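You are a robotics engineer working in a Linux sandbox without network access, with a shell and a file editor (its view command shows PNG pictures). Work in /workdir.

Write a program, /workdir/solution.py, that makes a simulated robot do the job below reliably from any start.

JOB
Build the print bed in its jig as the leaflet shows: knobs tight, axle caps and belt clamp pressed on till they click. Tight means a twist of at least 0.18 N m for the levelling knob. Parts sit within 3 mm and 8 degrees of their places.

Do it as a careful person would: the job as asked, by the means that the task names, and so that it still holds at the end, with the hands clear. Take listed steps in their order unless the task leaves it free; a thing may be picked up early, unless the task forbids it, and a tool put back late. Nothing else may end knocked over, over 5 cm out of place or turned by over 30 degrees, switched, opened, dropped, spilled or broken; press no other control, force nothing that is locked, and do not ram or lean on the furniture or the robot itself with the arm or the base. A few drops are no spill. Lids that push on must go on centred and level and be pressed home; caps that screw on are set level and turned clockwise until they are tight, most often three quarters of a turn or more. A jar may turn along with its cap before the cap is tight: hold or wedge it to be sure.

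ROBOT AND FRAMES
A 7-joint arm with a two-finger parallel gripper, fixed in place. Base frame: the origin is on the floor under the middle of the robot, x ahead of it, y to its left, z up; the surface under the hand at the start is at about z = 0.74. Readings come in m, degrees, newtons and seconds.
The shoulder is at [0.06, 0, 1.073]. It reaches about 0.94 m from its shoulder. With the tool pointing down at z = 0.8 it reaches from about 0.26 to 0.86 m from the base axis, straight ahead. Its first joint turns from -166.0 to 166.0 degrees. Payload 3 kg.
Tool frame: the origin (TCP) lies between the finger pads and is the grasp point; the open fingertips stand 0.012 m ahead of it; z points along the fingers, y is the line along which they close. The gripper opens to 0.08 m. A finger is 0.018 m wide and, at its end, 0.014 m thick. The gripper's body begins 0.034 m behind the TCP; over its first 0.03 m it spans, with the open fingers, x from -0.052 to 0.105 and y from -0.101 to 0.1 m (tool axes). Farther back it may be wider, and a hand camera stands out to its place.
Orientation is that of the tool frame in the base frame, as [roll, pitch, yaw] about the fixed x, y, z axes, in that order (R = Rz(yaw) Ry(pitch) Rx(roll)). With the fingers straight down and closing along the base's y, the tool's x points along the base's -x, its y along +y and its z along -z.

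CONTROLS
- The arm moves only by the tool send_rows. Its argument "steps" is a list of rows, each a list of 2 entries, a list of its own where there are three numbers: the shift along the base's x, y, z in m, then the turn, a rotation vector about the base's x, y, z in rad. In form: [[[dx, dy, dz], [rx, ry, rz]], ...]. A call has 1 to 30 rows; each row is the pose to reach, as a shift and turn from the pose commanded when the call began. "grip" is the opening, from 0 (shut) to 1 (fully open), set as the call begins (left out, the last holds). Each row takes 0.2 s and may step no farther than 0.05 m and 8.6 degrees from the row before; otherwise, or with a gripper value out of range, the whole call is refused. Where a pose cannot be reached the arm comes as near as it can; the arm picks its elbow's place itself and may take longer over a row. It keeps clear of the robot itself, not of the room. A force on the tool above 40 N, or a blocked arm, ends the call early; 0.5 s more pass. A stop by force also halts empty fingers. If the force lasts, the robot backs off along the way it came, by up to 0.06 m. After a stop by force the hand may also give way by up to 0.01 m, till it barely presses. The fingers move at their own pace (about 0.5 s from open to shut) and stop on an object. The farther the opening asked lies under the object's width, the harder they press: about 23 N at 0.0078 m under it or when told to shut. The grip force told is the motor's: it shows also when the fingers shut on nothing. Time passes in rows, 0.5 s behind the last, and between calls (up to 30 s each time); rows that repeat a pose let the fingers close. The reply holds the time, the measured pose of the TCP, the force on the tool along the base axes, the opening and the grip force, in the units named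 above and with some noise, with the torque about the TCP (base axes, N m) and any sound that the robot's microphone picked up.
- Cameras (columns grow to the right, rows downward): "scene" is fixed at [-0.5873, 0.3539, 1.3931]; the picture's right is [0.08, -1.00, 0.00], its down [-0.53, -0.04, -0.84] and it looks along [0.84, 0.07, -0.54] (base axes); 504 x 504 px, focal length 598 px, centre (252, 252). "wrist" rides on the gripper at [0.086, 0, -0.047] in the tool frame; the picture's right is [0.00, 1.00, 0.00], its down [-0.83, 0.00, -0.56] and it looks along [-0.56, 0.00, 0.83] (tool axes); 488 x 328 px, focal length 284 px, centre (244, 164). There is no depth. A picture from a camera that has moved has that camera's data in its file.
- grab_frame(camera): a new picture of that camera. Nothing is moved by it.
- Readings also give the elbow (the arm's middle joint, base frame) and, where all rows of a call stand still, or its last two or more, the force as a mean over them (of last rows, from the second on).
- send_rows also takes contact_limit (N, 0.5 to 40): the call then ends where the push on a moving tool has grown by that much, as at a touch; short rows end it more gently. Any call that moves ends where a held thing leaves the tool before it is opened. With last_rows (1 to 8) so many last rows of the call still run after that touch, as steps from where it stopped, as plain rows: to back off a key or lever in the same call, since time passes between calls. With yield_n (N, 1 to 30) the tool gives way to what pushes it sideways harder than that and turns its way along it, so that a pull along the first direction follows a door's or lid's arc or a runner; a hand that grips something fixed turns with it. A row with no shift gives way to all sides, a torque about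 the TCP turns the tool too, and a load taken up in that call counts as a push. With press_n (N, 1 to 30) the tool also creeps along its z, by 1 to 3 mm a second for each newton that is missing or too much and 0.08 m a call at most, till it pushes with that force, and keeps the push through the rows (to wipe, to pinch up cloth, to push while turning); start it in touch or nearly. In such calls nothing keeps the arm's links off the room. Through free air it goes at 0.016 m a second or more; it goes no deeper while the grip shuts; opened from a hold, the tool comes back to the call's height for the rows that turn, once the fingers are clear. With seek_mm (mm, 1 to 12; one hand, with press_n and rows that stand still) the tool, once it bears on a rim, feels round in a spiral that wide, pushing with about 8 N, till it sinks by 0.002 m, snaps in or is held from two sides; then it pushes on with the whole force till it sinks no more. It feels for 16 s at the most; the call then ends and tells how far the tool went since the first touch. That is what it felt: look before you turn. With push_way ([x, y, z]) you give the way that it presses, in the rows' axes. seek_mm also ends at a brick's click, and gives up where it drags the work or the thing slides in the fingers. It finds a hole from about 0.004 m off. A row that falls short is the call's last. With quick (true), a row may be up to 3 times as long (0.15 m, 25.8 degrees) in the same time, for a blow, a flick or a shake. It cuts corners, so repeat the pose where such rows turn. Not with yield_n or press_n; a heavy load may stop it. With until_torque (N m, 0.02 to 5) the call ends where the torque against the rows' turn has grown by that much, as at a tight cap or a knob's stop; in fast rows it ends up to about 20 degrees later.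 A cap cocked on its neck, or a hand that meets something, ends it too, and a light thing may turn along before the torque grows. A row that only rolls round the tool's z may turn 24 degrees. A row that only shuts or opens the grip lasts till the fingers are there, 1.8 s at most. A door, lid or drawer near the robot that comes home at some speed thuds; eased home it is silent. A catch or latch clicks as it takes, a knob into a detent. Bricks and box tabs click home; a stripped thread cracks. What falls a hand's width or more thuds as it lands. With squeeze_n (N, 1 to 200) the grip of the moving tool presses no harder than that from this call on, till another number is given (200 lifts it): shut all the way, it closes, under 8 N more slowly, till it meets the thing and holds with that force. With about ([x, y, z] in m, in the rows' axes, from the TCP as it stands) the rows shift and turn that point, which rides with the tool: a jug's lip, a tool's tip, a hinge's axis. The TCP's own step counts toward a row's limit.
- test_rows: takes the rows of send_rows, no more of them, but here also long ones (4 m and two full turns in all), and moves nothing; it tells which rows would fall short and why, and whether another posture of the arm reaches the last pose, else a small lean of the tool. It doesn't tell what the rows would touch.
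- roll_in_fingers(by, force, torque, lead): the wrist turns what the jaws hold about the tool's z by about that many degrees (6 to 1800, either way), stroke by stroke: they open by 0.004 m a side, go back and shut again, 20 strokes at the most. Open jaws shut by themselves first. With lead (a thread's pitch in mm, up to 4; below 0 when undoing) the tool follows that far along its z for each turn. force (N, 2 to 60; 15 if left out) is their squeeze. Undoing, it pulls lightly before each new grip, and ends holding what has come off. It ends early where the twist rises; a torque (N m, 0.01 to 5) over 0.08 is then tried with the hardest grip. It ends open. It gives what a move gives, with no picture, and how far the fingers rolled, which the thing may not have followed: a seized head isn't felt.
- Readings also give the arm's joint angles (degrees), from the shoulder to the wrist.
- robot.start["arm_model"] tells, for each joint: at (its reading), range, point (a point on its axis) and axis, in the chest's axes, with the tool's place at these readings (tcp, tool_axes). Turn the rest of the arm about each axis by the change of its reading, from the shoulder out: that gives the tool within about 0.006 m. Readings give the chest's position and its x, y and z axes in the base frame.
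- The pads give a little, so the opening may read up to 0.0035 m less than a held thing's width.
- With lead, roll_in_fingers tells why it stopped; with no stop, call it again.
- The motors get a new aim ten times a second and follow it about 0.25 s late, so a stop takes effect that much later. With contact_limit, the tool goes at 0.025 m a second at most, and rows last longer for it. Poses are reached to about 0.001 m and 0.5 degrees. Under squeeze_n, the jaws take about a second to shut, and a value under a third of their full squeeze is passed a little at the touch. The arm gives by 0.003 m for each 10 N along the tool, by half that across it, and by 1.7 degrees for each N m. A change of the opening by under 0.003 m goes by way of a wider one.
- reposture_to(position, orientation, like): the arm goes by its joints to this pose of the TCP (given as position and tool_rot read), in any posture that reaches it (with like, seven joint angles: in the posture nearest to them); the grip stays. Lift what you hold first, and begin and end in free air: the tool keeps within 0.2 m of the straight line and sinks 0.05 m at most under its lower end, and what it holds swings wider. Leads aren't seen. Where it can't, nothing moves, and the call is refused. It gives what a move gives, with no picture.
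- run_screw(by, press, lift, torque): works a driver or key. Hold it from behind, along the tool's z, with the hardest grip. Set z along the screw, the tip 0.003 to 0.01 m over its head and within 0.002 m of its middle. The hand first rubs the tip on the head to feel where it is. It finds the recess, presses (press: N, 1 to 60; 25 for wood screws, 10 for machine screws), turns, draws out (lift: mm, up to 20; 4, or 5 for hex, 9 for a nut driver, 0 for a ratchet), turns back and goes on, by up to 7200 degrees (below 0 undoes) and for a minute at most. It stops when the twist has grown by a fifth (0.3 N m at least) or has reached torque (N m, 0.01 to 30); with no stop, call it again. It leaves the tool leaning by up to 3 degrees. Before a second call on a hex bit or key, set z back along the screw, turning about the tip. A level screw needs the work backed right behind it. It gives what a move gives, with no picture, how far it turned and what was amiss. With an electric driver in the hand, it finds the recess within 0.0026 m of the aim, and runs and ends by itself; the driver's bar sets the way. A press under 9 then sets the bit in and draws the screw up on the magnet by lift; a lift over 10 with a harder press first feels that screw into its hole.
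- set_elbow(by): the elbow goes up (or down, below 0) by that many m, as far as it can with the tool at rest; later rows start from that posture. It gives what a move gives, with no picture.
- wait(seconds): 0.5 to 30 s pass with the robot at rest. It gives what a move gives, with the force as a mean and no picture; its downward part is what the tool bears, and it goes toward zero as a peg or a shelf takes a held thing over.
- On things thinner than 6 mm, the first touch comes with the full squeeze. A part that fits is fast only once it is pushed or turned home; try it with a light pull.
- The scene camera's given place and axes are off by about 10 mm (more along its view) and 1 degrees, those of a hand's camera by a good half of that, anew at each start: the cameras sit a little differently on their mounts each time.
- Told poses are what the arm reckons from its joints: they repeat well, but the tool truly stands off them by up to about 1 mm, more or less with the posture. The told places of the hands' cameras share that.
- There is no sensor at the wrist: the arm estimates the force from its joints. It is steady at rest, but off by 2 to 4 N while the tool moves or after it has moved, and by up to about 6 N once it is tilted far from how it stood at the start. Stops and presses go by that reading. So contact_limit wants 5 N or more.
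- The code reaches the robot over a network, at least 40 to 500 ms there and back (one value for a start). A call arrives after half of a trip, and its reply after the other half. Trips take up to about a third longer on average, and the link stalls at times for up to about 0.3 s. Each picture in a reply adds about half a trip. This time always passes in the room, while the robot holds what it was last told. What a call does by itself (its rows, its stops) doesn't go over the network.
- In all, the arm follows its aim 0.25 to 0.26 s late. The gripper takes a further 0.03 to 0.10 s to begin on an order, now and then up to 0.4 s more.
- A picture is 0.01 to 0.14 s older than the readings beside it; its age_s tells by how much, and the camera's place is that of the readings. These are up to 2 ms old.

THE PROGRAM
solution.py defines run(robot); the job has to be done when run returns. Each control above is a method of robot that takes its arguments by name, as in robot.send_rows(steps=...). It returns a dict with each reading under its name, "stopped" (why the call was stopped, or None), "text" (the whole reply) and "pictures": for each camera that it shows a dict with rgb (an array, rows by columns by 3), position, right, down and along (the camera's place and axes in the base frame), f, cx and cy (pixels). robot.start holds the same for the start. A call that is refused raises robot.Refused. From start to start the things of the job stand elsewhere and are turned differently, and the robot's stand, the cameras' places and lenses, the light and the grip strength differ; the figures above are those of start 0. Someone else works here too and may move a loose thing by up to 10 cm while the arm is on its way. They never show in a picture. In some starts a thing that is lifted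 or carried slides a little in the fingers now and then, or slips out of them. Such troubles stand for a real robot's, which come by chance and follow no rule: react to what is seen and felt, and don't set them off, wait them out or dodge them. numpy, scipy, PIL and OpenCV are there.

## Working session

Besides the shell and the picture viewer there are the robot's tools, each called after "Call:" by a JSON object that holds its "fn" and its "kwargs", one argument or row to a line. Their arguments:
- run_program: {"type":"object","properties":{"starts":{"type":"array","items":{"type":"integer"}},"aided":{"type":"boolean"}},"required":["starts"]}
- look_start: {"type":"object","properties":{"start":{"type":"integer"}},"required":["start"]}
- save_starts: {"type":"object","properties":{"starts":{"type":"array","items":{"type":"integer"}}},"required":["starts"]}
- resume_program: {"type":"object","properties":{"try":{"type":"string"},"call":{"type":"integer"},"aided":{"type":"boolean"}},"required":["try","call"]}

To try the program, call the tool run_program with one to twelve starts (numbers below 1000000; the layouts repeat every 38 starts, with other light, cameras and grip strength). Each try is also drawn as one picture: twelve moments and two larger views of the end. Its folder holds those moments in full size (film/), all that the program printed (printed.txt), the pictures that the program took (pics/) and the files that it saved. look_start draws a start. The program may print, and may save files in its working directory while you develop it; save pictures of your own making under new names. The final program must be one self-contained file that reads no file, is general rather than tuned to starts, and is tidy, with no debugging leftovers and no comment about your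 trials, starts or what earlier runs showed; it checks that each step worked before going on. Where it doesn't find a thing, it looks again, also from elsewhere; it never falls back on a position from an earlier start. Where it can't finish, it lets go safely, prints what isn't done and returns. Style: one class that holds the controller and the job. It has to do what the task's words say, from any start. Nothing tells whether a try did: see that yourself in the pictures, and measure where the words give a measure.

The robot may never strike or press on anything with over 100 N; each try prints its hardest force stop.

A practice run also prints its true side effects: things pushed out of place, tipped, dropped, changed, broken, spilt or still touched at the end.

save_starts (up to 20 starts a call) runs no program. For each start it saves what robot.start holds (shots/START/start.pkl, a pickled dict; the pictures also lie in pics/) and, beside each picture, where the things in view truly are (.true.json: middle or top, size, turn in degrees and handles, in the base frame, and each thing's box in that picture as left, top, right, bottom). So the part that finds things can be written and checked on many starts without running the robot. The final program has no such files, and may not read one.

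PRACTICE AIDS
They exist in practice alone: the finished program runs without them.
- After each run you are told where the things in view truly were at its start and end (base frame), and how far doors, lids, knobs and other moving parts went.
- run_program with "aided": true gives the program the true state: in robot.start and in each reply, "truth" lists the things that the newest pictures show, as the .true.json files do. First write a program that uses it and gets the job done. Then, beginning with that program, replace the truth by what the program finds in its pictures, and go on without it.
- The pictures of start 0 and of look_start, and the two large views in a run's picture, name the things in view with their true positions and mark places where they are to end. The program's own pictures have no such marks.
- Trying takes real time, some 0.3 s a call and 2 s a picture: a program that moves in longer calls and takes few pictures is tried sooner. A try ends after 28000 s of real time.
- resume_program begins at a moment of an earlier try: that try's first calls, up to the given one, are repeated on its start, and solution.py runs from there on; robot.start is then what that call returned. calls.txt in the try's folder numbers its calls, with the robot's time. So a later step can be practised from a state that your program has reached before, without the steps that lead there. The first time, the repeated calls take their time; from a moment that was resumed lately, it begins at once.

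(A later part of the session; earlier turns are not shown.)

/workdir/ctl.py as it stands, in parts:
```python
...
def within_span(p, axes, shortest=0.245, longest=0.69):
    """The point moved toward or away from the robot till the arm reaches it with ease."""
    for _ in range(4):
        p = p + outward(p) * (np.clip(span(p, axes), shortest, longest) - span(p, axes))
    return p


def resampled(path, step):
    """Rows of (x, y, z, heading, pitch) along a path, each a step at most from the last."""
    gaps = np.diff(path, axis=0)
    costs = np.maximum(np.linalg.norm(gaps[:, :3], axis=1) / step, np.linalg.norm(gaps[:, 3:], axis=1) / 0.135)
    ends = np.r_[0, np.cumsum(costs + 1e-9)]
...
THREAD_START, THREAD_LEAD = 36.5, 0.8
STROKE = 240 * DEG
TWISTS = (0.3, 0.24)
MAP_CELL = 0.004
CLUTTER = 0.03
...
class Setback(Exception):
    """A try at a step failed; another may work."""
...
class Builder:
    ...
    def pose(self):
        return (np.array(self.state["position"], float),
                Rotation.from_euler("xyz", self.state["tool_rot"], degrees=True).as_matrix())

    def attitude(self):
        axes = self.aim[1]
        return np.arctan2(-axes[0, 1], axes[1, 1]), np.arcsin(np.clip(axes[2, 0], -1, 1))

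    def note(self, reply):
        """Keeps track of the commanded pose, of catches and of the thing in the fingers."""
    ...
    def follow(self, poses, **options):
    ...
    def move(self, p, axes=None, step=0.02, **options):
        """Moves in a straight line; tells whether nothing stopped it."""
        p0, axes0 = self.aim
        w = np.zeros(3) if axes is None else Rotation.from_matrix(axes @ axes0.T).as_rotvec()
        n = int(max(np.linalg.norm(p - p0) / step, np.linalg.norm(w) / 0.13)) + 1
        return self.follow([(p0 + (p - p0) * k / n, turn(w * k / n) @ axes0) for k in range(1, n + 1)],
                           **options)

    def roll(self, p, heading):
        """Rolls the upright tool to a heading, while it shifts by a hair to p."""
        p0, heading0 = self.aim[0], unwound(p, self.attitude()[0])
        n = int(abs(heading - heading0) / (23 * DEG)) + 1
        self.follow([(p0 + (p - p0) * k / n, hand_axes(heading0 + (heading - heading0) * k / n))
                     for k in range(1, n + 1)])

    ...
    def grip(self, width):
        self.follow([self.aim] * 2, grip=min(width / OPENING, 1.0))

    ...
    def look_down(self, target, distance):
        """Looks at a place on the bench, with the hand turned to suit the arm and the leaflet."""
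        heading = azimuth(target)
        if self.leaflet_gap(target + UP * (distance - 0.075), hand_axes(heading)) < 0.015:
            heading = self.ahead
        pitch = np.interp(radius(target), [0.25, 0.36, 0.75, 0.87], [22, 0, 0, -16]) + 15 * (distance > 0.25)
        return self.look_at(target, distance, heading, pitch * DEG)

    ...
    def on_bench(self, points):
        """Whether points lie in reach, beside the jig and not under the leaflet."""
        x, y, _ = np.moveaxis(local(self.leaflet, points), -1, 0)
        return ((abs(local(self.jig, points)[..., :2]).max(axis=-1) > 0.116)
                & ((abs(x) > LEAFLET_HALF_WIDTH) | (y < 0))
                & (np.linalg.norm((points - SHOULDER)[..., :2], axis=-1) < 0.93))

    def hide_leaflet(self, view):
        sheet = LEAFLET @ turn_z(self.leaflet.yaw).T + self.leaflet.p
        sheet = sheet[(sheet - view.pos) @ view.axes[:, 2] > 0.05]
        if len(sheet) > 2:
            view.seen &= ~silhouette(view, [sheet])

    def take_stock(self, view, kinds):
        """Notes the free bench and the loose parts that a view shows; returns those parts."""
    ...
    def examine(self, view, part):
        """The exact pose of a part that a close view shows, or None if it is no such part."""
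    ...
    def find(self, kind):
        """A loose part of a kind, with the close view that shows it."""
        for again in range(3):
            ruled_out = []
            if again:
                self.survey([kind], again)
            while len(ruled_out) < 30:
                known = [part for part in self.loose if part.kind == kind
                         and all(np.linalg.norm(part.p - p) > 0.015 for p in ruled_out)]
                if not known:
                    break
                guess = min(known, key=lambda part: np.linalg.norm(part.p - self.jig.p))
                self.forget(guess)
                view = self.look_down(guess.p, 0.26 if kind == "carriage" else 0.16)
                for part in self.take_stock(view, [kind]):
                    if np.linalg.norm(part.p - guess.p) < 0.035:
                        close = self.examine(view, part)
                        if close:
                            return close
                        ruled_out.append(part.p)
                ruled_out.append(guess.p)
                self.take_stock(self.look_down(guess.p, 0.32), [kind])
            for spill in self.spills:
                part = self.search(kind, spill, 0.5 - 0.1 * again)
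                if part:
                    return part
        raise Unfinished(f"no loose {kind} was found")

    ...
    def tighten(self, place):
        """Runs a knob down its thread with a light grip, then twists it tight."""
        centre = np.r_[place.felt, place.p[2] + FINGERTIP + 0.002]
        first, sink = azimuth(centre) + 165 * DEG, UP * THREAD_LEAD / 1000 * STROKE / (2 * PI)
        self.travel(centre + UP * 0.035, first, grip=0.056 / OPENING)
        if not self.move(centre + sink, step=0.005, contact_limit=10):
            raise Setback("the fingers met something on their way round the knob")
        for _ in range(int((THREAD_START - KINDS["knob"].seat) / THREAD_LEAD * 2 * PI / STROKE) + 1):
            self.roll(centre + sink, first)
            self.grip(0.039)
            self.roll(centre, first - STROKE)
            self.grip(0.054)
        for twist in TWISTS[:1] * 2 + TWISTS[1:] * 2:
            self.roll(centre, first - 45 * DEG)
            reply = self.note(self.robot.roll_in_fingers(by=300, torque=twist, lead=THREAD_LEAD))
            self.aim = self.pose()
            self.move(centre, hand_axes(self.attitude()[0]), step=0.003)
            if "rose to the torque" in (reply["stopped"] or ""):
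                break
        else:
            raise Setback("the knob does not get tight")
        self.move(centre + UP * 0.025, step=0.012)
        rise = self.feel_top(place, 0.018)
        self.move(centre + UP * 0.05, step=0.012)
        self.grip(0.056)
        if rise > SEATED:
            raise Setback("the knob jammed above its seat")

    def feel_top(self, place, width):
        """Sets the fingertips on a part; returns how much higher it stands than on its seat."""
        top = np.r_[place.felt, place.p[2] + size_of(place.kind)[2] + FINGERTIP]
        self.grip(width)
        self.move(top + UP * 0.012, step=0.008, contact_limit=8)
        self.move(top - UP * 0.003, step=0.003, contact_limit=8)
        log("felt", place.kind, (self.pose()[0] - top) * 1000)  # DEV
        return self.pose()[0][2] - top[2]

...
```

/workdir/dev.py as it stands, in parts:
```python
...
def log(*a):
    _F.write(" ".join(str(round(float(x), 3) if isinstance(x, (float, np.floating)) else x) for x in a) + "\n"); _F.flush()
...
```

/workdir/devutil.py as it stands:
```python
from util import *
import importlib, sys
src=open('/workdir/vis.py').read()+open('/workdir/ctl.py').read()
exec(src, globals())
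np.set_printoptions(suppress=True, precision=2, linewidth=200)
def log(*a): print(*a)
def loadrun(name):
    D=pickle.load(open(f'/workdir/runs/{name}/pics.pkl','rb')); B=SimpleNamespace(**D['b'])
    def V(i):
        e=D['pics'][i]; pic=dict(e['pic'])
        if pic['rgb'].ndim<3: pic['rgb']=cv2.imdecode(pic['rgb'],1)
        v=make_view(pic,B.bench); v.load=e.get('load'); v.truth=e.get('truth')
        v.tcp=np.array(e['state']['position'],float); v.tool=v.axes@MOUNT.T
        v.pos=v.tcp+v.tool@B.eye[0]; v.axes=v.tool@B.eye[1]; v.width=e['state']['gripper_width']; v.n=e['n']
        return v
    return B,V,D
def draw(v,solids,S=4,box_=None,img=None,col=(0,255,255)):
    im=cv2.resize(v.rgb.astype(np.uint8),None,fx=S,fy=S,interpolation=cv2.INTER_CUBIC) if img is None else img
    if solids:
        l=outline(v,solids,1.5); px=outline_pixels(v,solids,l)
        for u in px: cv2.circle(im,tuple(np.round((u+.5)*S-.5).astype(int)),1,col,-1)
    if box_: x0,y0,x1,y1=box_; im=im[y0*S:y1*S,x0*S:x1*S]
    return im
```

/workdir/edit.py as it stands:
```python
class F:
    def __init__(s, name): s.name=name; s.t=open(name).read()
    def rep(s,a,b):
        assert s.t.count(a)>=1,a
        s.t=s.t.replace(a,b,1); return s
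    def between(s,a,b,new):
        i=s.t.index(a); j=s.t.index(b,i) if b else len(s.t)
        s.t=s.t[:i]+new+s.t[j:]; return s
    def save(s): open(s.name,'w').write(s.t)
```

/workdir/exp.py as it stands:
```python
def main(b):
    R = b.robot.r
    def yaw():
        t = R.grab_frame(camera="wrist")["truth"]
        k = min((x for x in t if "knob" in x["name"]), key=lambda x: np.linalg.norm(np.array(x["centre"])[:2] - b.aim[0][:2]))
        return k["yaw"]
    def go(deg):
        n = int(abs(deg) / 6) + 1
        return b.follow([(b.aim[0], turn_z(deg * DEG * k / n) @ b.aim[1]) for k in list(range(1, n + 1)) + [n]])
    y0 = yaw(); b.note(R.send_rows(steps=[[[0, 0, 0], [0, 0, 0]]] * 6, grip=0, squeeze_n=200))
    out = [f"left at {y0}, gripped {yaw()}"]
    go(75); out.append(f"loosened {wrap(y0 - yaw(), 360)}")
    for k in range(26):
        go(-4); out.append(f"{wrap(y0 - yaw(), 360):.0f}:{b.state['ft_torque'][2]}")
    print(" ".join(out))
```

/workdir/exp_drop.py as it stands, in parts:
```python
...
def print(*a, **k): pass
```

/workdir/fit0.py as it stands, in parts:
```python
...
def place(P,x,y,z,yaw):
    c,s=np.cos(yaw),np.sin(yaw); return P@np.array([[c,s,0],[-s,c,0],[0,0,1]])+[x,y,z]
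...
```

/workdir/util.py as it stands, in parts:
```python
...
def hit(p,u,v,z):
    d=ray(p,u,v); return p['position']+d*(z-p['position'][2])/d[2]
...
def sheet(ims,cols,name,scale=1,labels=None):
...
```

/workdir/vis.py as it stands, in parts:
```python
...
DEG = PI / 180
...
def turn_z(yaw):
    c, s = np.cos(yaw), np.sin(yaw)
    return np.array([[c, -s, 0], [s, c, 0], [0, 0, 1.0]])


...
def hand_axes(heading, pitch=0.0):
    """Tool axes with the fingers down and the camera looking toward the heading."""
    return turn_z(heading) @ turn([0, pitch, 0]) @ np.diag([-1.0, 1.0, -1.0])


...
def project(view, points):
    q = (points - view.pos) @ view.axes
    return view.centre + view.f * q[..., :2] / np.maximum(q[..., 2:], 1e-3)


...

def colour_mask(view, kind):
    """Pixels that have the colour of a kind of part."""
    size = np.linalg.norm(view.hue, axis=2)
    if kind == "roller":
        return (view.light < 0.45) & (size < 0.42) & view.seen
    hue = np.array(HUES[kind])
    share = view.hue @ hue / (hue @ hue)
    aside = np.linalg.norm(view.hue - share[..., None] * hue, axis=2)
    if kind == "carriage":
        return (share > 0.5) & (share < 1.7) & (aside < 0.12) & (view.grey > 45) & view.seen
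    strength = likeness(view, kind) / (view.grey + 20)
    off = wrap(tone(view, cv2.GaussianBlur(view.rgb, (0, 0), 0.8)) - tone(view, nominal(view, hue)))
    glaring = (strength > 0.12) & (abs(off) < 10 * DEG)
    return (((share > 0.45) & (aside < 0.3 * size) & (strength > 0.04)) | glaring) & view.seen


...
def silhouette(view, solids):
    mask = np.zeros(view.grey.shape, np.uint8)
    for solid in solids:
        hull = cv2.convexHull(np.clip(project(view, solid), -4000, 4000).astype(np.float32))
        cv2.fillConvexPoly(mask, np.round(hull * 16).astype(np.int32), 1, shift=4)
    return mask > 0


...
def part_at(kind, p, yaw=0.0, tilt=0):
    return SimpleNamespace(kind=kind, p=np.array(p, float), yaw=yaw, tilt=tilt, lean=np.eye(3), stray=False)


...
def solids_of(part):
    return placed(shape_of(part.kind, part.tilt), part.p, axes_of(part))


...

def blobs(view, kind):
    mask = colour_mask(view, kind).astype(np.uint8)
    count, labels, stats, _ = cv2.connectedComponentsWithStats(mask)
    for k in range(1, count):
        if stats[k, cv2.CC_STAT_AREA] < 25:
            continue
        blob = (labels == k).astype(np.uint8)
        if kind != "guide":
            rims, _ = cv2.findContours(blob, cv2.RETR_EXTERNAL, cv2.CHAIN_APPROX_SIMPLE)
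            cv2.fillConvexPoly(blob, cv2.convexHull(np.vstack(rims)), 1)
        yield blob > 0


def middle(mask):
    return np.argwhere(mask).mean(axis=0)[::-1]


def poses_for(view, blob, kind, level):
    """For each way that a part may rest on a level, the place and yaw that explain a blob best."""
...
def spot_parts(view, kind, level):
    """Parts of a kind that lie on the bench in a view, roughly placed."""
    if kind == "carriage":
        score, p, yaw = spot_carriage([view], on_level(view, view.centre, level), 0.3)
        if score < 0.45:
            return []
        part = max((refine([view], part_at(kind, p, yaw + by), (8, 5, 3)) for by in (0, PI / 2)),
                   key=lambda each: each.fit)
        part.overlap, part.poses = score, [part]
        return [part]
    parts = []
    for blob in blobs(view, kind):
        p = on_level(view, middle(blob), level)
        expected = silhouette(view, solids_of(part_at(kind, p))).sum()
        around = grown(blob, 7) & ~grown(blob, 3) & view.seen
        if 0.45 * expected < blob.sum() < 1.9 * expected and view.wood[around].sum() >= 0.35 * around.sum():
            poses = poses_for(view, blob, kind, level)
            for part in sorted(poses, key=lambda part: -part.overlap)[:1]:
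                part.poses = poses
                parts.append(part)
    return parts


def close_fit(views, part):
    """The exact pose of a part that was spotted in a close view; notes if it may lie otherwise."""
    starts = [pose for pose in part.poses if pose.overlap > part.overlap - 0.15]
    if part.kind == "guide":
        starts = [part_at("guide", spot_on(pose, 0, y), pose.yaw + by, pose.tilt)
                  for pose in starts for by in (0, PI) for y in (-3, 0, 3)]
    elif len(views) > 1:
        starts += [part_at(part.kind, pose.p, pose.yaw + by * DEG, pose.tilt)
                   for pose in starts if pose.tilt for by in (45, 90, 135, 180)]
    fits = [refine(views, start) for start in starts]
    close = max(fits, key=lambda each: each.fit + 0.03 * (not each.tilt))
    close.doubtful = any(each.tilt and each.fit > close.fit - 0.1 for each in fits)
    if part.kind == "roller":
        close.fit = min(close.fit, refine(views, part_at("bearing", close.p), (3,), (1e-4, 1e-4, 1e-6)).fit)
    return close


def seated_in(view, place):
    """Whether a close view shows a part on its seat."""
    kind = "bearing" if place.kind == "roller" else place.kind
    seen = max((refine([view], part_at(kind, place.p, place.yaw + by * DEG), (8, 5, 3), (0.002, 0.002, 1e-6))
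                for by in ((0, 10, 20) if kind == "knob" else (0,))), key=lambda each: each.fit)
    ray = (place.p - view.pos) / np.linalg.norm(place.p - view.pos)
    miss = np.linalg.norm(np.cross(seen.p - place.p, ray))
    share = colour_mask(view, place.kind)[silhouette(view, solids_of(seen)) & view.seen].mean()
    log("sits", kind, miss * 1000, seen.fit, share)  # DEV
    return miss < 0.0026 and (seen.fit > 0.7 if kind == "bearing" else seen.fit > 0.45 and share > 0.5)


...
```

```bash
cd /workdir && python3 - <<'E'
from edit import F
f=F('ctl.py')
f.between('''        for twist in TWISTS''','''        else:
            raise Setback("the knob does not get tight")''','''        for _ in range(4):
            self.roll(centre, first - 45 * DEG)
            self.note(self.robot.roll_in_fingers(by=240, torque=0.2, lead=THREAD_LEAD))
            self.aim = self.pose()
            self.move(centre, hand_axes(self.attitude()[0]), step=0.003)
            self.roll(centre, first - 45 * DEG)
            if self.twist_tight(centre):
                break
''')
f.rep('''    def feel_top(self''','''    def twist_tight(self, centre):
        """Twists a knob on with the hardest grip, step by step, till a mean of the readings shows it tight."""
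        def step():
            self.move(centre, turn_z(-TWIST_STEP) @ self.aim[1])
            return self.state["ft_torque"][2]

        idle = np.mean([step() for _ in range(10)][1:])
        self.follow([self.aim] * 4, grip=0.0, squeeze_n=200)
        twists, tight = [], False
        while len(twists) < 40 and not tight:
            twists.append(step() - idle)
            tight = any(sum(twists[-n:]) > TIGHT * n + 0.2 * np.sqrt(n) for n in (3, 6, 12))
        log("twists", idle, np.array(twists), tight)  # DEV
        self.grip(0.054)
        return tight

    def feel_top(self''')
f.rep('TWISTS = (0.3, 0.24)\n','TWIST_STEP = 3 * DEG\nTIGHT = 0.22\n')
f.save()
E
python3 - <<'E'
import numpy as np
rng=np.random.default_rng(0)
for T,c in [(0.22,0.2),(0.25,0.2),(0.24,0.25)]:
  for slope,slip in [(0.008,0.75),(0.008,0.33),(0.018,0.75)]:
    out=[];fail=0
    for _ in range(4000):
        e=np.zeros(50); 
        for i in range(1,50): e[i]=0.4*e[i-1]+rng.normal(0,0.085)
        idle=e[1:10].mean(); t0=rng.uniform(-0.1,0.3); tw=[]
        for k in range(40):
            true=np.clip(t0+slope*3*(k+1),0,slip); tw.append(true+e[10+k]-idle)
            if any(sum(tw[-n:])>T*n+c*np.sqrt(n) for n in (3,6,12)): break
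        else: fail+=1
        out.append(true)
    out=np.array(out); print(T,c,slope,slip,'P<.18',(out<.18).mean(),'pct',np.percentile(out,[1,50,99]).round(2),'no stop',fail/4000)
E
```

```text
0.22 0.2 0.008 0.75 P<.18 0.0045 pct [0.2  0.36 0.51] no stop 0.0
0.22 0.2 0.008 0.33 P<.18 0.0055 pct [0.19 0.33 0.33] no stop 0.02
0.22 0.2 0.018 0.75 P<.18 0.001 pct [0.25 0.42 0.59] no stop 0.0
0.25 0.2 0.008 0.75 P<.18 0.00175 pct [0.22 0.38 0.54] no stop 0.0
0.25 0.2 0.008 0.33 P<.18 0.00175 pct [0.22 0.33 0.33] no stop 0.05475
0.25 0.2 0.018 0.75 P<.18 0.0 pct [0.28 0.45 0.62] no stop 0.0
0.24 0.25 0.008 0.75 P<.18 0.00025 pct [0.24 0.4  0.55] no stop 0.0
0.24 0.25 0.008 0.33 P<.18 0.00075 pct [0.24 0.33 0.33] no stop 0.089
0.24 0.25 0.018 0.75 P<.18 0.0 pct [0.29 0.46 0.64] no stop 0.0
```

```bash
cd /workdir && python3 - <<'E'
from edit import F
f=F('ctl.py')
f.rep('TIGHT = 0.22','TIGHT = 0.25')
f.rep('''        self.grip(0.054)
        return tight''','''        step()
        step()
        self.grip(0.054)
        return tight''')
f.save()
E
echo 'def main(b): b.run()' > exp.py; cat vis.py ctl.py dev.py exp.py > solution.py; sed -n '/def tighten/,/def feel_top/p' ctl.py
```

```text
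    def tighten(self, place):
        """Runs a knob down its thread with a light grip, then twists it tight."""
        centre = np.r_[place.felt, place.p[2] + FINGERTIP + 0.002]
        first, sink = azimuth(centre) + 165 * DEG, UP * THREAD_LEAD / 1000 * STROKE / (2 * PI)
        self.travel(centre + UP * 0.035, first, grip=0.056 / OPENING)
        if not self.move(centre + sink, step=0.005, contact_limit=10):
            raise Setback("the fingers met something on their way round the knob")
        for _ in range(int((THREAD_START - KINDS["knob"].seat) / THREAD_LEAD * 2 * PI / STROKE) + 1):
            self.roll(centre + sink, first)
            self.grip(0.039)
            self.roll(centre, first - STROKE)
            self.grip(0.054)
        for _ in range(4):
            self.roll(centre, first - 45 * DEG)
            self.note(self.robot.roll_in_fingers(by=240, torque=0.2, lead=THREAD_LEAD))
            self.aim = self.pose()
            self.move(centre, hand_axes(self.attitude()[0]), step=0.003)
            self.roll(centre, first - 45 * DEG)
            if self.twist_tight(centre):
                break
        else:
            raise Setback("the knob does not get tight")
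        self.move(centre + UP * 0.025, step=0.012)
        rise = self.feel_top(place, 0.018)
        self.move(centre + UP * 0.05, step=0.012)
        self.grip(0.056)
        if rise > SEATED:
            raise Setback("the knob jammed above its seat")

    def twist_tight(self, centre):
        """Twists a knob on with the hardest grip, step by step, till a mean of the readings shows it tight."""
        def step():
            self.move(centre, turn_z(-TWIST_STEP) @ self.aim[1])
            return self.state["ft_torque"][2]

        idle = np.mean([step() for _ in range(10)][1:])
        self.follow([self.aim] * 4, grip=0.0, squeeze_n=200)
        twists, tight = [], False
        while len(twists) < 40 and not tight:
            twists.append(step() - idle)
            tight = any(sum(twists[-n:]) > TIGHT * n + 0.2 * np.sqrt(n) for n in (3, 6, 12))
        log("twists", idle, np.array(twists), tight)  # DEV
        step()
        step()
        self.grip(0.054)
        return tight

    def feel_top(self, place, width):
```

Call:
{"fn": "run_program", "kwargs": {
  "starts": [6,9,12,13,15,16],
  "aided": true
}}

```text
start 6: the program ran to its end; ended at 1090 s after 570 calls; force stops 0; side effects: none; picture: runs/025_start6/film.png
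truly, at the start (base frame, m): cable guide middle [0.009, 0.708, 0.748], turned -177.0 degrees; long spacer middle [0.276, 0.343, 0.749], turned -80.0 degrees; long spacer middle [0.151, 0.586, 0.749], turned 141.0 degrees; long spacer middle [0.076, 0.81, 0.749], turned 134.0 degrees; short spacer middle [0.124, 0.499, 0.747], turned -93.0 degrees; bed carriage middle [0.227, 0.738, 0.755], turned -173.0 degrees; rail roller middle [0.361, 0.36, 0.745], turned -171.0 degrees; rail roller middle [0.653, 0.452, 0.745], turned -82.0 degrees; rail roller middle [0.525, 0.429, 0.745], turned -175.0 degrees; rail roller middle [0.437, 0.219, 0.745], turned 42.0 degrees; levelling knob middle [0.455, 0.347, 0.745], turned -155.0 degrees; axle cap middle [0.549, 0.205, 0.747], turned -156.0 degrees; levelling knob middle [0.543, 0.521, 0.745], turned -61.0 degrees; axle cap middle [0.549, 0.132, 0.747], turned -134.0 degrees; levelling knob middle [0.465, 0.661, 0.745], turned -141.0 degrees; axle cap middle [0.716, 0.24, 0.747], turned -12.0 degrees
truly, at the end (base frame, m): cable guide middle [0.36, 0.656, 0.758], turned -46.0 degrees; long spacer middle [0.351, 0.451, 0.759], turned -96.0 degrees; long spacer middle [0.451, 0.549, 0.759], turned 110.0 degrees; long spacer middle [0.253, 0.551, 0.759], turned 89.0 degrees; short spacer middle [0.353, 0.649, 0.761], turned -138.0 degrees; bed carriage middle [0.352, 0.55, 0.783], turned 134.0 degrees; rail roller middle [0.344, 0.593, 0.783], turned -81.0 degrees; rail roller middle [0.36, 0.508, 0.783], turned 22.0 degrees; rail roller middle [0.394, 0.541, 0.783], turned -86.0 degrees; rail roller middle [0.31, 0.559, 0.783], turned 147.0 degrees; levelling knob middle [0.451, 0.549, 0.777], turned 169.0 degrees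; axle cap middle [0.394, 0.541, 0.796], turned -53.0 degrees; levelling knob middle [0.351, 0.451, 0.777], turned -115.0 degrees; axle cap middle [0.36, 0.508, 0.796], turned -15.0 degrees; levelling knob middle [0.353, 0.649, 0.777], turned 119.0 degrees; axle cap middle [0.309, 0.559, 0.796], turned 107.0 degrees
The print bed is built.

start 9: the program ran to its end; ended at 1014 s after 579 calls; force stops 0; side effects: none; picture: runs/025_start9/film.png
truly, at the start (base frame, m): cable guide middle [0.132, 0.661, 0.748], turned 15.0 degrees; long spacer middle [0.159, 0.582, 0.749], turned -48.0 degrees; long spacer middle [0.318, 0.655, 0.749], turned 37.0 degrees; long spacer middle [0.216, 0.545, 0.749], turned -40.0 degrees; short spacer middle [0.318, 0.768, 0.747], turned 73.0 degrees; bed carriage middle [0.203, 0.817, 0.755], turned -135.0 degrees; rail roller middle [0.434, 0.381, 0.745], turned -53.0 degrees; rail roller middle [0.503, 0.336, 0.745], turned 149.0 degrees; rail roller middle [0.308, 0.36, 0.745], turned -80.0 degrees; rail roller middle [0.557, 0.303, 0.745], turned -147.0 degrees; levelling knob middle [0.565, 0.433, 0.745], turned 141.0 degrees; axle cap middle [0.439, 0.316, 0.747], turned -177.0 degrees; levelling knob middle [0.636, 0.224, 0.745], turned 132.0 degrees; axle cap middle [0.496, 0.442, 0.747], turned 12.0 degrees; levelling knob middle [0.614, 0.502, 0.745], turned -101.0 degrees; axle cap middle [0.565, 0.208, 0.747], turned -133.0 degrees
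truly, at the end (base frame, m): cable guide middle [0.432, 0.656, 0.758], turned -46.0 degrees; long spacer middle [0.324, 0.552, 0.759], turned -79.0 degrees; long spacer middle [0.522, 0.549, 0.759], turned 6.0 degrees; long spacer middle [0.422, 0.451, 0.759], turned -70.0 degrees; bed carriage middle [0.422, 0.55, 0.783], turned 134.0 degrees; rail roller middle [0.434, 0.381, 0.745], turned -53.0 degrees; rail roller middle [0.465, 0.541, 0.783], turned -107.0 degrees; rail roller middle [0.414, 0.593, 0.783], turned -6.0 degrees; rail roller middle [0.43, 0.507, 0.783], turned -42.0 degrees; levelling knob middle [0.424, 0.649, 0.777], turned 66.0 degrees; axle cap middle [0.439, 0.316, 0.747], turned -177.0 degrees; levelling knob middle [0.522, 0.549, 0.777], turned 111.0 degrees; axle cap middle [0.496, 0.442, 0.747], turned 12.0 degrees; levelling knob middle [0.422, 0.451, 0.777], turned -139.0 degrees; axle cap middle [0.565, 0.208, 0.747], turned -133.0 degrees; levelling knob middle [0.324, 0.551, 0.777], turned -140.0 degrees
Stopped: no loose roller was found. Not done: roller, cap, cap, cap, cap

start 12: the program ran to its end; ended at 1162 s after 594 calls; force stops 0; side effects: none; picture: runs/025_start12/film.png
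truly, at the start (base frame, m): cable guide middle [0.055, 0.679, 0.748], turned 42.0 degrees; long spacer middle [0.12, 0.596, 0.749], turned -2.0 degrees; long spacer middle [0.053, 0.547, 0.749], turned -96.0 degrees; long spacer middle [0.002, 0.464, 0.749], turned 114.0 degrees; short spacer middle [0.502, 0.504, 0.747], turned -84.0 degrees; bed carriage middle [0.216, 0.474, 0.755], turned 140.0 degrees; rail roller middle [0.512, 0.092, 0.745], turned -25.0 degrees; rail roller middle [0.541, 0.016, 0.745], turned -70.0 degrees; rail roller middle [0.588, 0.053, 0.745], turned 92.0 degrees; rail roller middle [0.812, 0.226, 0.745], turned 117.0 degrees; levelling knob middle [0.834, 0.037, 0.745], turned 154.0 degrees; axle cap middle [0.794, 0.283, 0.747], turned 51.0 degrees; levelling knob middle [0.758, 0.388, 0.745], turned 13.0 degrees; axle cap middle [0.51, 0.154, 0.747], turned -8.0 degrees; levelling knob middle [0.598, 0.146, 0.745], turned 124.0 degrees; axle cap middle [0.473, 0.056, 0.747], turned -55.0 degrees
truly, at the end (base frame, m): cable guide middle [0.431, 0.444, 0.758], turned -45.0 degrees; bed carriage middle [0.423, 0.338, 0.783], turned 134.0 degrees; rail roller middle [0.415, 0.381, 0.783], turned 95.0 degrees; rail roller middle [0.43, 0.295, 0.783], turned 63.0 degrees; rail roller middle [0.465, 0.329, 0.783], turned -134.0 degrees; rail roller middle [0.38, 0.347, 0.783], turned -124.0 degrees; levelling knob middle [0.324, 0.339, 0.777], turned 159.0 degrees; axle cap middle [0.38, 0.347, 0.796], turned 170.0 degrees; levelling knob middle [0.522, 0.337, 0.777], turned -74.0 degrees; axle cap middle [0.415, 0.38, 0.796], turned 111.0 degrees; levelling knob middle [0.422, 0.239, 0.777], turned -179.0 degrees; axle cap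 middle [0.43, 0.295, 0.796], turned 64.0 degrees; levelling knob middle [0.424, 0.437, 0.777], turned -32.0 degrees; axle cap middle [0.465, 0.329, 0.796], turned -48.0 degrees; belt clamp middle [0.423, 0.338, 0.785], turned -46.0 degrees; heated bed middle [0.423, 0.338, 0.767], turned -46.0 degrees
Trying again: the knob slipped out of the fingers.
The print bed is built.

start 13: the program ran to its end; ended at 1069 s after 562 calls; force stops 0; side effects: none; picture: runs/025_start13/film.png
truly, at the start (base frame, m): cable guide middle [0.651, 0.331, 0.748], turned -96.0 degrees; long spacer middle [0.503, 0.078, 0.749], turned -28.0 degrees; long spacer middle [0.492, 0.131, 0.749], turned 88.0 degrees; long spacer middle [0.6, 0.285, 0.749], turned -164.0 degrees; short spacer middle [0.48, 0.525, 0.747], turned 77.0 degrees; bed carriage middle [0.621, 0.471, 0.755], turned 85.0 degrees; rail roller middle [0.564, -0.15, 0.745], turned 43.0 degrees; rail roller middle [0.448, -0.116, 0.745], turned 131.0 degrees; rail roller middle [0.458, 0.06, 0.745], turned -134.0 degrees; rail roller middle [0.757, -0.286, 0.745], turned 89.0 degrees; levelling knob middle [0.645, -0.05, 0.745], turned -29.0 degrees; axle cap middle [0.738, -0.08, 0.747], turned -179.0 degrees; levelling knob middle [0.566, -0.271, 0.745], turned 124.0 degrees; axle cap middle [0.901, -0.118, 0.747], turned 30.0 degrees; levelling knob middle [0.832, -0.072, 0.745], turned -153.0 degrees; axle cap middle [0.463, 0.184, 0.747], turned -87.0 degrees
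truly, at the end (base frame, m): cable guide middle [0.719, 0.209, 0.758], turned -91.0 degrees; long spacer middle [0.567, 0.071, 0.759], turned -44.0 degrees; long spacer middle [0.707, 0.069, 0.759], turned 74.0 degrees; long spacer middle [0.568, 0.211, 0.759], turned 166.0 degrees; bed carriage middle [0.637, 0.14, 0.783], turned 89.0 degrees; rail roller middle [0.661, 0.104, 0.783], turned 147.0 degrees; rail roller middle [0.613, 0.104, 0.783], turned -125.0 degrees; rail roller middle [0.662, 0.176, 0.783], turned -61.0 degrees; rail roller middle [0.614, 0.176, 0.783], turned -167.0 degrees; levelling knob middle [0.567, 0.071, 0.777], turned -67.0 degrees; axle cap middle [0.613, 0.104, 0.796], turned -90.0 degrees; levelling knob middle [0.569, 0.211, 0.777], turned 118.0 degrees; axle cap middle [0.614, 0.176, 0.796], turned 134.0 degrees; levelling knob middle [0.707, 0.069, 0.777], turned 143.0 degrees; axle cap middle [0.662, 0.176, 0.796], turned -27.0 degrees; levelling knob middle [0.709, 0.209, 0.777], turned -75.0 degrees
The print bed is built.

start 15: the program ran to its end; ended at 1035 s after 562 calls; force stops 0; side effects: none; picture: runs/025_start15/film.png
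truly, at the start (base frame, m): cable guide middle [0.426, 0.445, 0.748], turned 37.0 degrees; long spacer middle [0.654, 0.307, 0.749], turned -107.0 degrees; long spacer middle [0.582, 0.287, 0.749], turned -70.0 degrees; long spacer middle [0.473, 0.361, 0.749], turned 38.0 degrees; short spacer middle [0.507, 0.584, 0.747], turned 172.0 degrees; bed carriage middle [0.608, 0.436, 0.755], turned 100.0 degrees; rail roller middle [0.422, 0.246, 0.745], turned 26.0 degrees; rail roller middle [0.395, -0.032, 0.745], turned -19.0 degrees; rail roller middle [0.816, -0.207, 0.745], turned 54.0 degrees; rail roller middle [0.552, -0.353, 0.745], turned -7.0 degrees; levelling knob middle [0.678, -0.058, 0.745], turned -180.0 degrees; axle cap middle [0.434, 0.168, 0.747], turned -90.0 degrees; levelling knob middle [0.537, -0.21, 0.745], turned 13.0 degrees; axle cap middle [0.534, -0.026, 0.747], turned 145.0 degrees; levelling knob middle [0.606, -0.068, 0.745], turned 111.0 degrees; axle cap middle [0.424, -0.154, 0.747], turned 80.0 degrees
truly, at the end (base frame, m): cable guide middle [0.669, 0.209, 0.758], turned -92.0 degrees; long spacer middle [0.517, 0.071, 0.759], turned -137.0 degrees; long spacer middle [0.657, 0.069, 0.759], turned -100.0 degrees; long spacer middle [0.518, 0.211, 0.759], turned -8.0 degrees; bed carriage middle [0.588, 0.141, 0.783], turned 89.0 degrees; rail roller middle [0.612, 0.177, 0.783], turned 85.0 degrees; rail roller middle [0.611, 0.104, 0.783], turned 71.0 degrees; rail roller middle [0.563, 0.105, 0.783], turned 68.0 degrees; rail roller middle [0.564, 0.177, 0.783], turned 112.0 degrees; levelling knob middle [0.517, 0.071, 0.777], turned 136.0 degrees; axle cap middle [0.612, 0.176, 0.796], turned -30.0 degrees;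 levelling knob middle [0.657, 0.069, 0.777], turned 10.0 degrees; axle cap middle [0.611, 0.104, 0.796], turned -125.0 degrees; levelling knob middle [0.659, 0.209, 0.777], turned 16.0 degrees; axle cap middle [0.563, 0.105, 0.796], turned -161.0 degrees; levelling knob middle [0.519, 0.211, 0.777], turned -55.0 degrees
The print bed is built.

start 16: the program ran to its end; ended at 1215 s after 590 calls; force stops 0; side effects: none; picture: runs/025_start16/film.png
truly, at the start (base frame, m): cable guide middle [0.185, 0.492, 0.748], turned 171.0 degrees; long spacer middle [0.475, 0.379, 0.749], turned 32.0 degrees; long spacer middle [0.268, 0.361, 0.749], turned -109.0 degrees; long spacer middle [0.245, 0.407, 0.749], turned 132.0 degrees; short spacer middle [0.086, 0.55, 0.747], turned -6.0 degrees; bed carriage middle [0.263, 0.749, 0.755], turned 49.0 degrees; rail roller middle [0.485, 0.623, 0.745], turned -165.0 degrees; rail roller middle [0.434, 0.335, 0.745], turned -77.0 degrees; rail roller middle [0.529, 0.167, 0.745], turned -121.0 degrees; rail roller middle [0.361, 0.342, 0.745], turned -131.0 degrees; levelling knob middle [0.527, 0.433, 0.745], turned 86.0 degrees; axle cap middle [0.623, 0.436, 0.747], turned -24.0 degrees; levelling knob middle [0.303, 0.313, 0.745], turned -162.0 degrees; axle cap middle [0.545, 0.219, 0.747], turned 16.0 degrees; levelling knob middle [0.757, 0.211, 0.745], turned -93.0 degrees; axle cap middle [0.657, 0.2, 0.747], turned 3.0 degrees
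truly, at the end (base frame, m): cable guide middle [0.396, 0.621, 0.758], turned -46.0 degrees; long spacer middle [0.486, 0.514, 0.759], turned 31.0 degrees; long spacer middle [0.288, 0.516, 0.759], turned -140.0 degrees; long spacer middle [0.387, 0.415, 0.759], turned 118.0 degrees; bed carriage middle [0.387, 0.515, 0.783], turned -46.0 degrees; rail roller middle [0.379, 0.557, 0.783], turned -91.0 degrees; rail roller middle [0.395, 0.472, 0.783], turned 12.0 degrees; rail roller middle [0.345, 0.524, 0.783], turned -3.0 degrees; rail roller middle [0.429, 0.505, 0.783], turned -42.0 degrees; levelling knob middle [0.388, 0.614, 0.777], turned 5.0 degrees; axle cap middle [0.379, 0.557, 0.796], turned 65.0 degrees; levelling knob middle [0.386, 0.416, 0.777], turned 127.0 degrees; axle cap middle [0.429, 0.505, 0.796], turned 120.0 degrees; levelling knob middle [0.288, 0.516, 0.777], turned -103.0 degrees; axle cap middle [0.395, 0.472, 0.796], turned 122.0 degrees; levelling knob middle [0.486, 0.514, 0.777], turned 133.0 degrees
Trying again: the knob slid in the fingers.
The print bed is built.
```

```bash
cd /workdir; python3 - <<'E'
import glob,re,numpy as np
for f in sorted(glob.glob('runs/025_*/log.txt')):
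    t=open(f).read()
    out=[]
    for m in re.finditer(r'twists (\S+) \[(.*?)\] (\w+)',t,re.S):
        a=np.array(m[2].split(),float); out.append(f"n{len(a)} first{a[:3].mean():.2f} last{a[-3:].mean():.2f}{'' if m[3]=='True' else '!'}")
    print(f[9:17],out,re.findall(r'rolled: (\d+)',t),'crack' in t)
E
grep -n "^seen roller\|^stock\|^stray" runs/025_start9/log.txt | cut -c1-330 | sed 's/  */ /g' | head -20
cat > t22.py <<'E'
from devutil import *
B,V,D=loadrun('025_start9')
p=np.array([0.434,0.381,0.745]); ims=[];labs=[]
for i,e in enumerate(D['pics']):
    if e['done'] not in (0,14): continue
    v=V(i); u=project(v,p).round().astype(int); d=np.linalg.norm(v.pos-p)
    if 20<u[0]<468 and 20<u[1]<240 and d<0.45:
        im=np.pad(v.rgb.astype(np.uint8),((50,50),(50,50),(0,0)))[u[1]:u[1]+100,u[0]:u[0]+100]
        m=np.pad(colour_mask(v,'roller').astype(np.uint8)*255,50)[u[1]:u[1]+100,u[0]:u[0]+100]
        ps=[q for q in spot_parts(v,'roller',B.level) if np.linalg.norm(q.p-p)<0.02]
        ims.append(np.vstack([im,np.dstack([m]*3)])); labs.append(f"{i} {d:.2f} {ps[0].overlap if ps else 0:.2f}")
sheet(ims[:20],10,'a',1.5,labs)
E
python3 t22.py
```

```text
start12/ ['n9 first0.23 last0.43', 'n7 first0.22 last0.40', 'n9 first0.27 last0.42', 'n9 first0.14 last0.37'] ['42', '12', '2', '12'] False
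start13/ ['n7 first0.22 last0.38', 'n6 first0.16 last0.37', 'n10 first0.27 last0.40', 'n7 first0.24 last0.37'] ['42', '12', '2', '11'] False
start15/ ['n10 first0.23 last0.42', 'n8 first0.32 last0.34', 'n3 first0.42 last0.42', 'n4 first0.31 last0.38'] ['42', '12', '17', '12'] False
start16/ ['n10 first0.21 last0.37', 'n8 first0.30 last0.39', 'n13 first0.25 last0.38', 'n6 first0.16 last0.37'] ['42', '12', '2', '22'] False
start6/l ['n9 first0.26 last0.42', 'n8 first0.22 last0.44', 'n7 first0.18 last0.42', 'n6 first0.22 last0.38'] ['42', '12', '2', '17'] False
start9/l ['n8 first0.21 last0.37', 'n6 first0.21 last0.40', 'n9 first0.13 last0.37', 'n11 first0.24 last0.37'] ['42', '11', '2', '11'] False
31:stock [('cap', 0.81), ('cap', 0.83), ('cap', 0.87), ('cap', 0.88), ('carriage', 0.93), ('clamp', 0.94), ('guide', 0.73), ('knob', 0.59), ('knob', 0.89), ('knob', 0.91), ('knob', 0.94), ('long spacer', 0.67), ('long spacer', 0.68), ('long spacer', 0.87), ('long spacer', 0.93), ('long spacer', 0.96), ('roller', 0.63), ('roller'
578:seen roller [307.56 359.37 740.63] -0.0 0 0.914 1.0
601:seen roller [502.49 336.14 740.63] 0.0 0 0.899 1.0
624:seen roller [556.78 302.7 740.63] -0.0 0 0.972 0.986
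```

View /workdir/v/a.png

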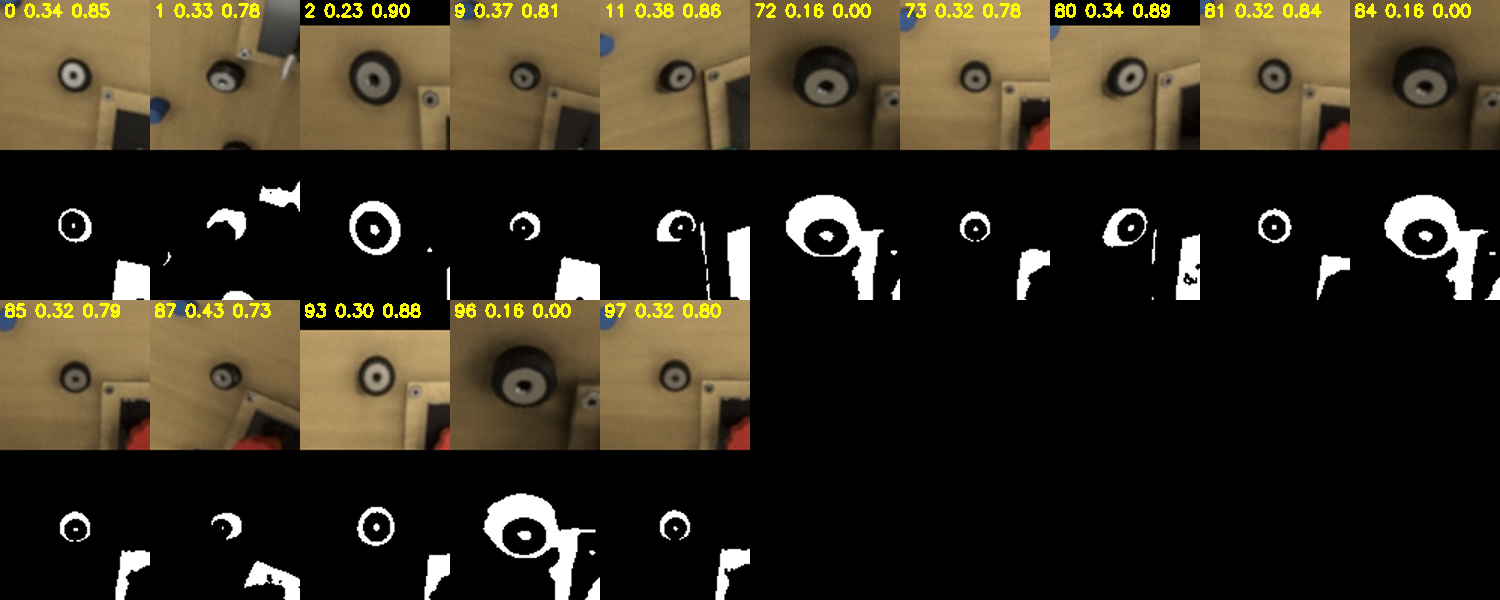

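```bash
cd /workdir && python3 - <<'E'
from edit import F
f=F('vis.py')
f.rep('''def colour_mask(view, kind):
    """Pixels that have the colour of a kind of part."""''','''def colour_mask(view, kind, dark=0.45):
    """Pixels that have the colour of a kind of part."""''')
f.rep('(view.light < 0.45) & (size','(view.light < dark) & (size')
f.between('def blobs(','def middle','''def blobs(view, kind):
    """Patches of a part's colour. Black is cut at several depths, to part it from shadows."""
    for dark in (0.45, 0.32, 0.22) if kind == "roller" else (None,):
        count, labels, stats, _ = cv2.connectedComponentsWithStats(colour_mask(view, kind, dark).astype(np.uint8))
        for k in 1 + np.flatnonzero(stats[1:, cv2.CC_STAT_AREA] >= 25):
            blob = (labels == k).astype(np.uint8)
            if kind != "guide":
                cv2.fillConvexPoly(blob, cv2.convexHull(cv2.findNonZero(blob)), 1)
            yield blob > 0


def colour_share(view, part):
    """How much of a part's silhouette has its colour."""
    shape = silhouette(view, solids_of(part)) & view.seen
    return (colour_mask(view, part.kind) & shape).sum() / max(shape.sum(), 1)


''')
f.rep('count, labels, stats, _ = cv2.conn','_, labels, stats, _ = cv2.conn')
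f.rep('''                parts.append(part)
    return parts
''','''                parts.append(part)
    return [part for part in parts if not any(other.overlap > part.overlap and np.linalg.norm(other.p - part.p) < 0.01
                                              for other in parts)]
''')
f.rep('''part.overlap, part.poses = score, [part]''','''part.overlap = score''')
f.rep('''lean=np.eye(3), stray=False)''','''lean=np.eye(3),
                           stray=False, overlap=0.0, poses=[])''')
f.rep('''if pose.overlap > part.overlap - 0.15]
''','''if pose.overlap > part.overlap - 0.15] or [part]
''')
f.rep('''(3,), (1e-4, 1e-4, 1e-6)).fit)
''','''(3,), (1e-4, 1e-4, 1e-6)).fit)
    elif colour_share(views[0], close) < 0.4:
        close.fit = 0.0
''')
f.rep('''    share = colour_mask(view, place.kind)[silhouette(view, solids_of(seen)) & view.seen].mean()
    log("sits", kind, miss * 1000, seen.fit, share)  # DEV
''','''    log("sits", kind, miss * 1000, seen.fit, colour_share(view, seen) if kind != "bearing" else 0)  # DEV
''')
f.rep('seen.fit > 0.45 and share > 0.5)','seen.fit > 0.45 and colour_share(view, seen) > 0.5)')
f.save()
f=F('ctl.py')
f.between('''                view = self.look_down(guess.p, 0.26''','''                ruled_out.append(guess.p)''','''                view = self.look_down(guess.p, (0.26 if kind == "carriage" else 0.16) + 0.03 * again)
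                near = [part for part in self.take_stock(view, [kind]) if np.linalg.norm(part.p - guess.p) < 0.035]
                for part in near or [guess]:
                    close = self.examine(view, part)
                    if close:
                        return close
                    ruled_out.append(part.p)
''')
f.save()
E
cat > t23.py <<'E'
from devutil import *
import collections
def log(*a): pass
import devutil; devutil.log=log
NAMES={'cable guide':'guide','short spacer':'short spacer','long spacer':'long spacer','bed carriage':'carriage','levelling knob':'knob','belt clamp':'clamp','rail roller':'roller','axle cap':'cap'}
kinds=sys.argv[2].split(',')
S=collections.defaultdict(lambda:[0,0]); FP=collections.Counter(); miss=[]; err=collections.defaultdict(list)
for r in sorted(glob.glob('runs/'+sys.argv[1])):
    B,V,D=loadrun(r[5:]); b=Builder.__new__(Builder); vars(b).update(vars(B))
    for i,e in enumerate(D['pics']):
        if e['load'] or i<7 or not e['truth']: continue
        v=V(i); v.seen[245:]=False
        if v.width<0.075: continue
        b.hide_leaflet(v)
        T=[(NAMES[t['name']],np.r_[t['centre'][:2],B.level]) for t in e['truth'] if t['name'] in NAMES and t['foot_top_z'][0]<0.742]
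        for kind in kinds:
            ts=[p for k,p in T if k==kind and 25<project(v,p)[0]<463 and 25<project(v,p)[1]<225 and np.linalg.norm(v.pos-p)<0.5]
            if not ts: continue
            ps=[q for q in spot_parts(v,kind,B.level) if b.on_bench(q.p) and q.overlap>0.55]
            for p in ts:
                near=np.linalg.norm(v.pos-p)<0.2; hit=[q for q in ps if np.linalg.norm(q.p-p)<0.01]
                S[kind,near][1]+=1; S[kind,near][0]+=bool(hit)
                if not hit: miss.append((r[5:],i,kind,bool(near)))
                if near:
                    c=close_fit([v],hit[0] if hit else part_at(kind,p+[.002,.001,0])); err[kind].append((np.linalg.norm(c.p-p)*1000,c.fit))
                    c=close_fit([v],part_at(kind,p+[.002,-.002,0],c.yaw)); err[kind+'*'].append((np.linalg.norm(c.p-p)*1000,c.fit))
            FP[kind]+=sum(all(np.linalg.norm(q.p-p)>0.012 for k,p in T if k==kind) for q in ps)
print({(k,bool(n)):x for (k,n),x in S.items()},FP); print(miss[:30])
for k,a in err.items(): a=np.array(a); print(k,len(a),'err max',a[:,0].max().round(1),'fit min',np.sort(a[:,1])[:3].round(2))
E
timeout 560 python3 t23.py '02[15]_*' roller,cap
```

```text
{('roller', False): [162, 162], ('cap', False): [149, 149], ('roller', True): [117, 117], ('cap', True): [99, 99]} Counter({'cap': 64, 'roller': 31})
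[]
roller 117 err max 11.7 fit min [0.   0.22 0.8 ]
roller* 117 err max 2.5 fit min [0.48 0.8  0.81]
cap 99 err max 2.4 fit min [0.67 0.71 0.76]
cap* 99 err max 2.0 fit min [0.37 0.4  0.7 ]
```

```bash
cd /workdir && python3 - <<'E'
from edit import F
f=F('ctl.py')
f.rep('for part in near or [guess]:','for part in near + [guess]:')
f.rep('''                    ruled_out.append(part.p)
                ruled_out.append(guess.p)
''','''                    ruled_out.append(part.p)
''')
f.save()
f=F('t23.py')
f.rep('''                    c=close_fit([v],part_at(kind,p+[.002,-.002''','''                    if c.fit<0.66 or np.linalg.norm(c.p-p)>0.0027:
                        u=project(v,p).round().astype(int); bad.append(draw(v,solids_of(c),2,(max(u[0]-55,0),max(u[1]-55,0),u[0]+55,u[1]+55))); print(r,i,kind,round(c.fit,2),c.tilt,(c.p-p)*1000,[round(h.overlap,2) for h in hit])
                    c=close_fit([v],part_at(kind,p+[.002,-.002''')
f.rep('miss=[];','miss=[]; bad=[];')
f.t+="if bad: sheet(bad[:14],7,'a')\n"
f.save()
E
(timeout 570 python3 t23.py '02[15]_*' 'guide,short spacer,long spacer,knob,clamp' > /tmp/o2.txt; cp v/a.png v/b.png) & timeout 570 python3 t23.py '02[15]_*' roller | head -4; cp v/a.png v/c.png; wait; cat /tmp/o2.txt
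```

```text
runs/025_start9 67 roller 0.22 0 [-0.21  3.5   0.  ] [np.float64(0.57)]
runs/025_start9 84 roller 0.0 0 [-0.23 11.71 -0.  ] [np.float64(0.55)]
{('roller', False): [162, 162], ('roller', True): [117, 117]} Counter({'roller': 31})
[]
{('guide', False): [20, 20], ('short spacer', False): [25, 25], ('long spacer', False): [67, 68], ('knob', False): [145, 145], ('guide', True): [18, 18], ('short spacer', True): [26, 26], ('long spacer', True): [72, 72], ('knob', True): [89, 89]} Counter({'knob': 39, 'long spacer': 5, 'guide': 0, 'short spacer': 0})
[('021_start14', 9, 'long spacer', False)]
guide 18 err max 2.2 fit min [0.8  0.89 0.9 ]
guide* 18 err max 2.6 fit min [0.73 0.73 0.75]
short spacer 26 err max 2.4 fit min [0.86 0.86 0.88]
short spacer* 26 err max 2.4 fit min [0.86 0.86 0.88]
long spacer 72 err max 2.2 fit min [0.92 0.93 0.94]
long spacer* 72 err max 2.2 fit min [0.92 0.93 0.94]
knob 89 err max 2.1 fit min [0.84 0.84 0.85]
knob* 89 err max 2.1 fit min [0.83 0.84 0.84]
```

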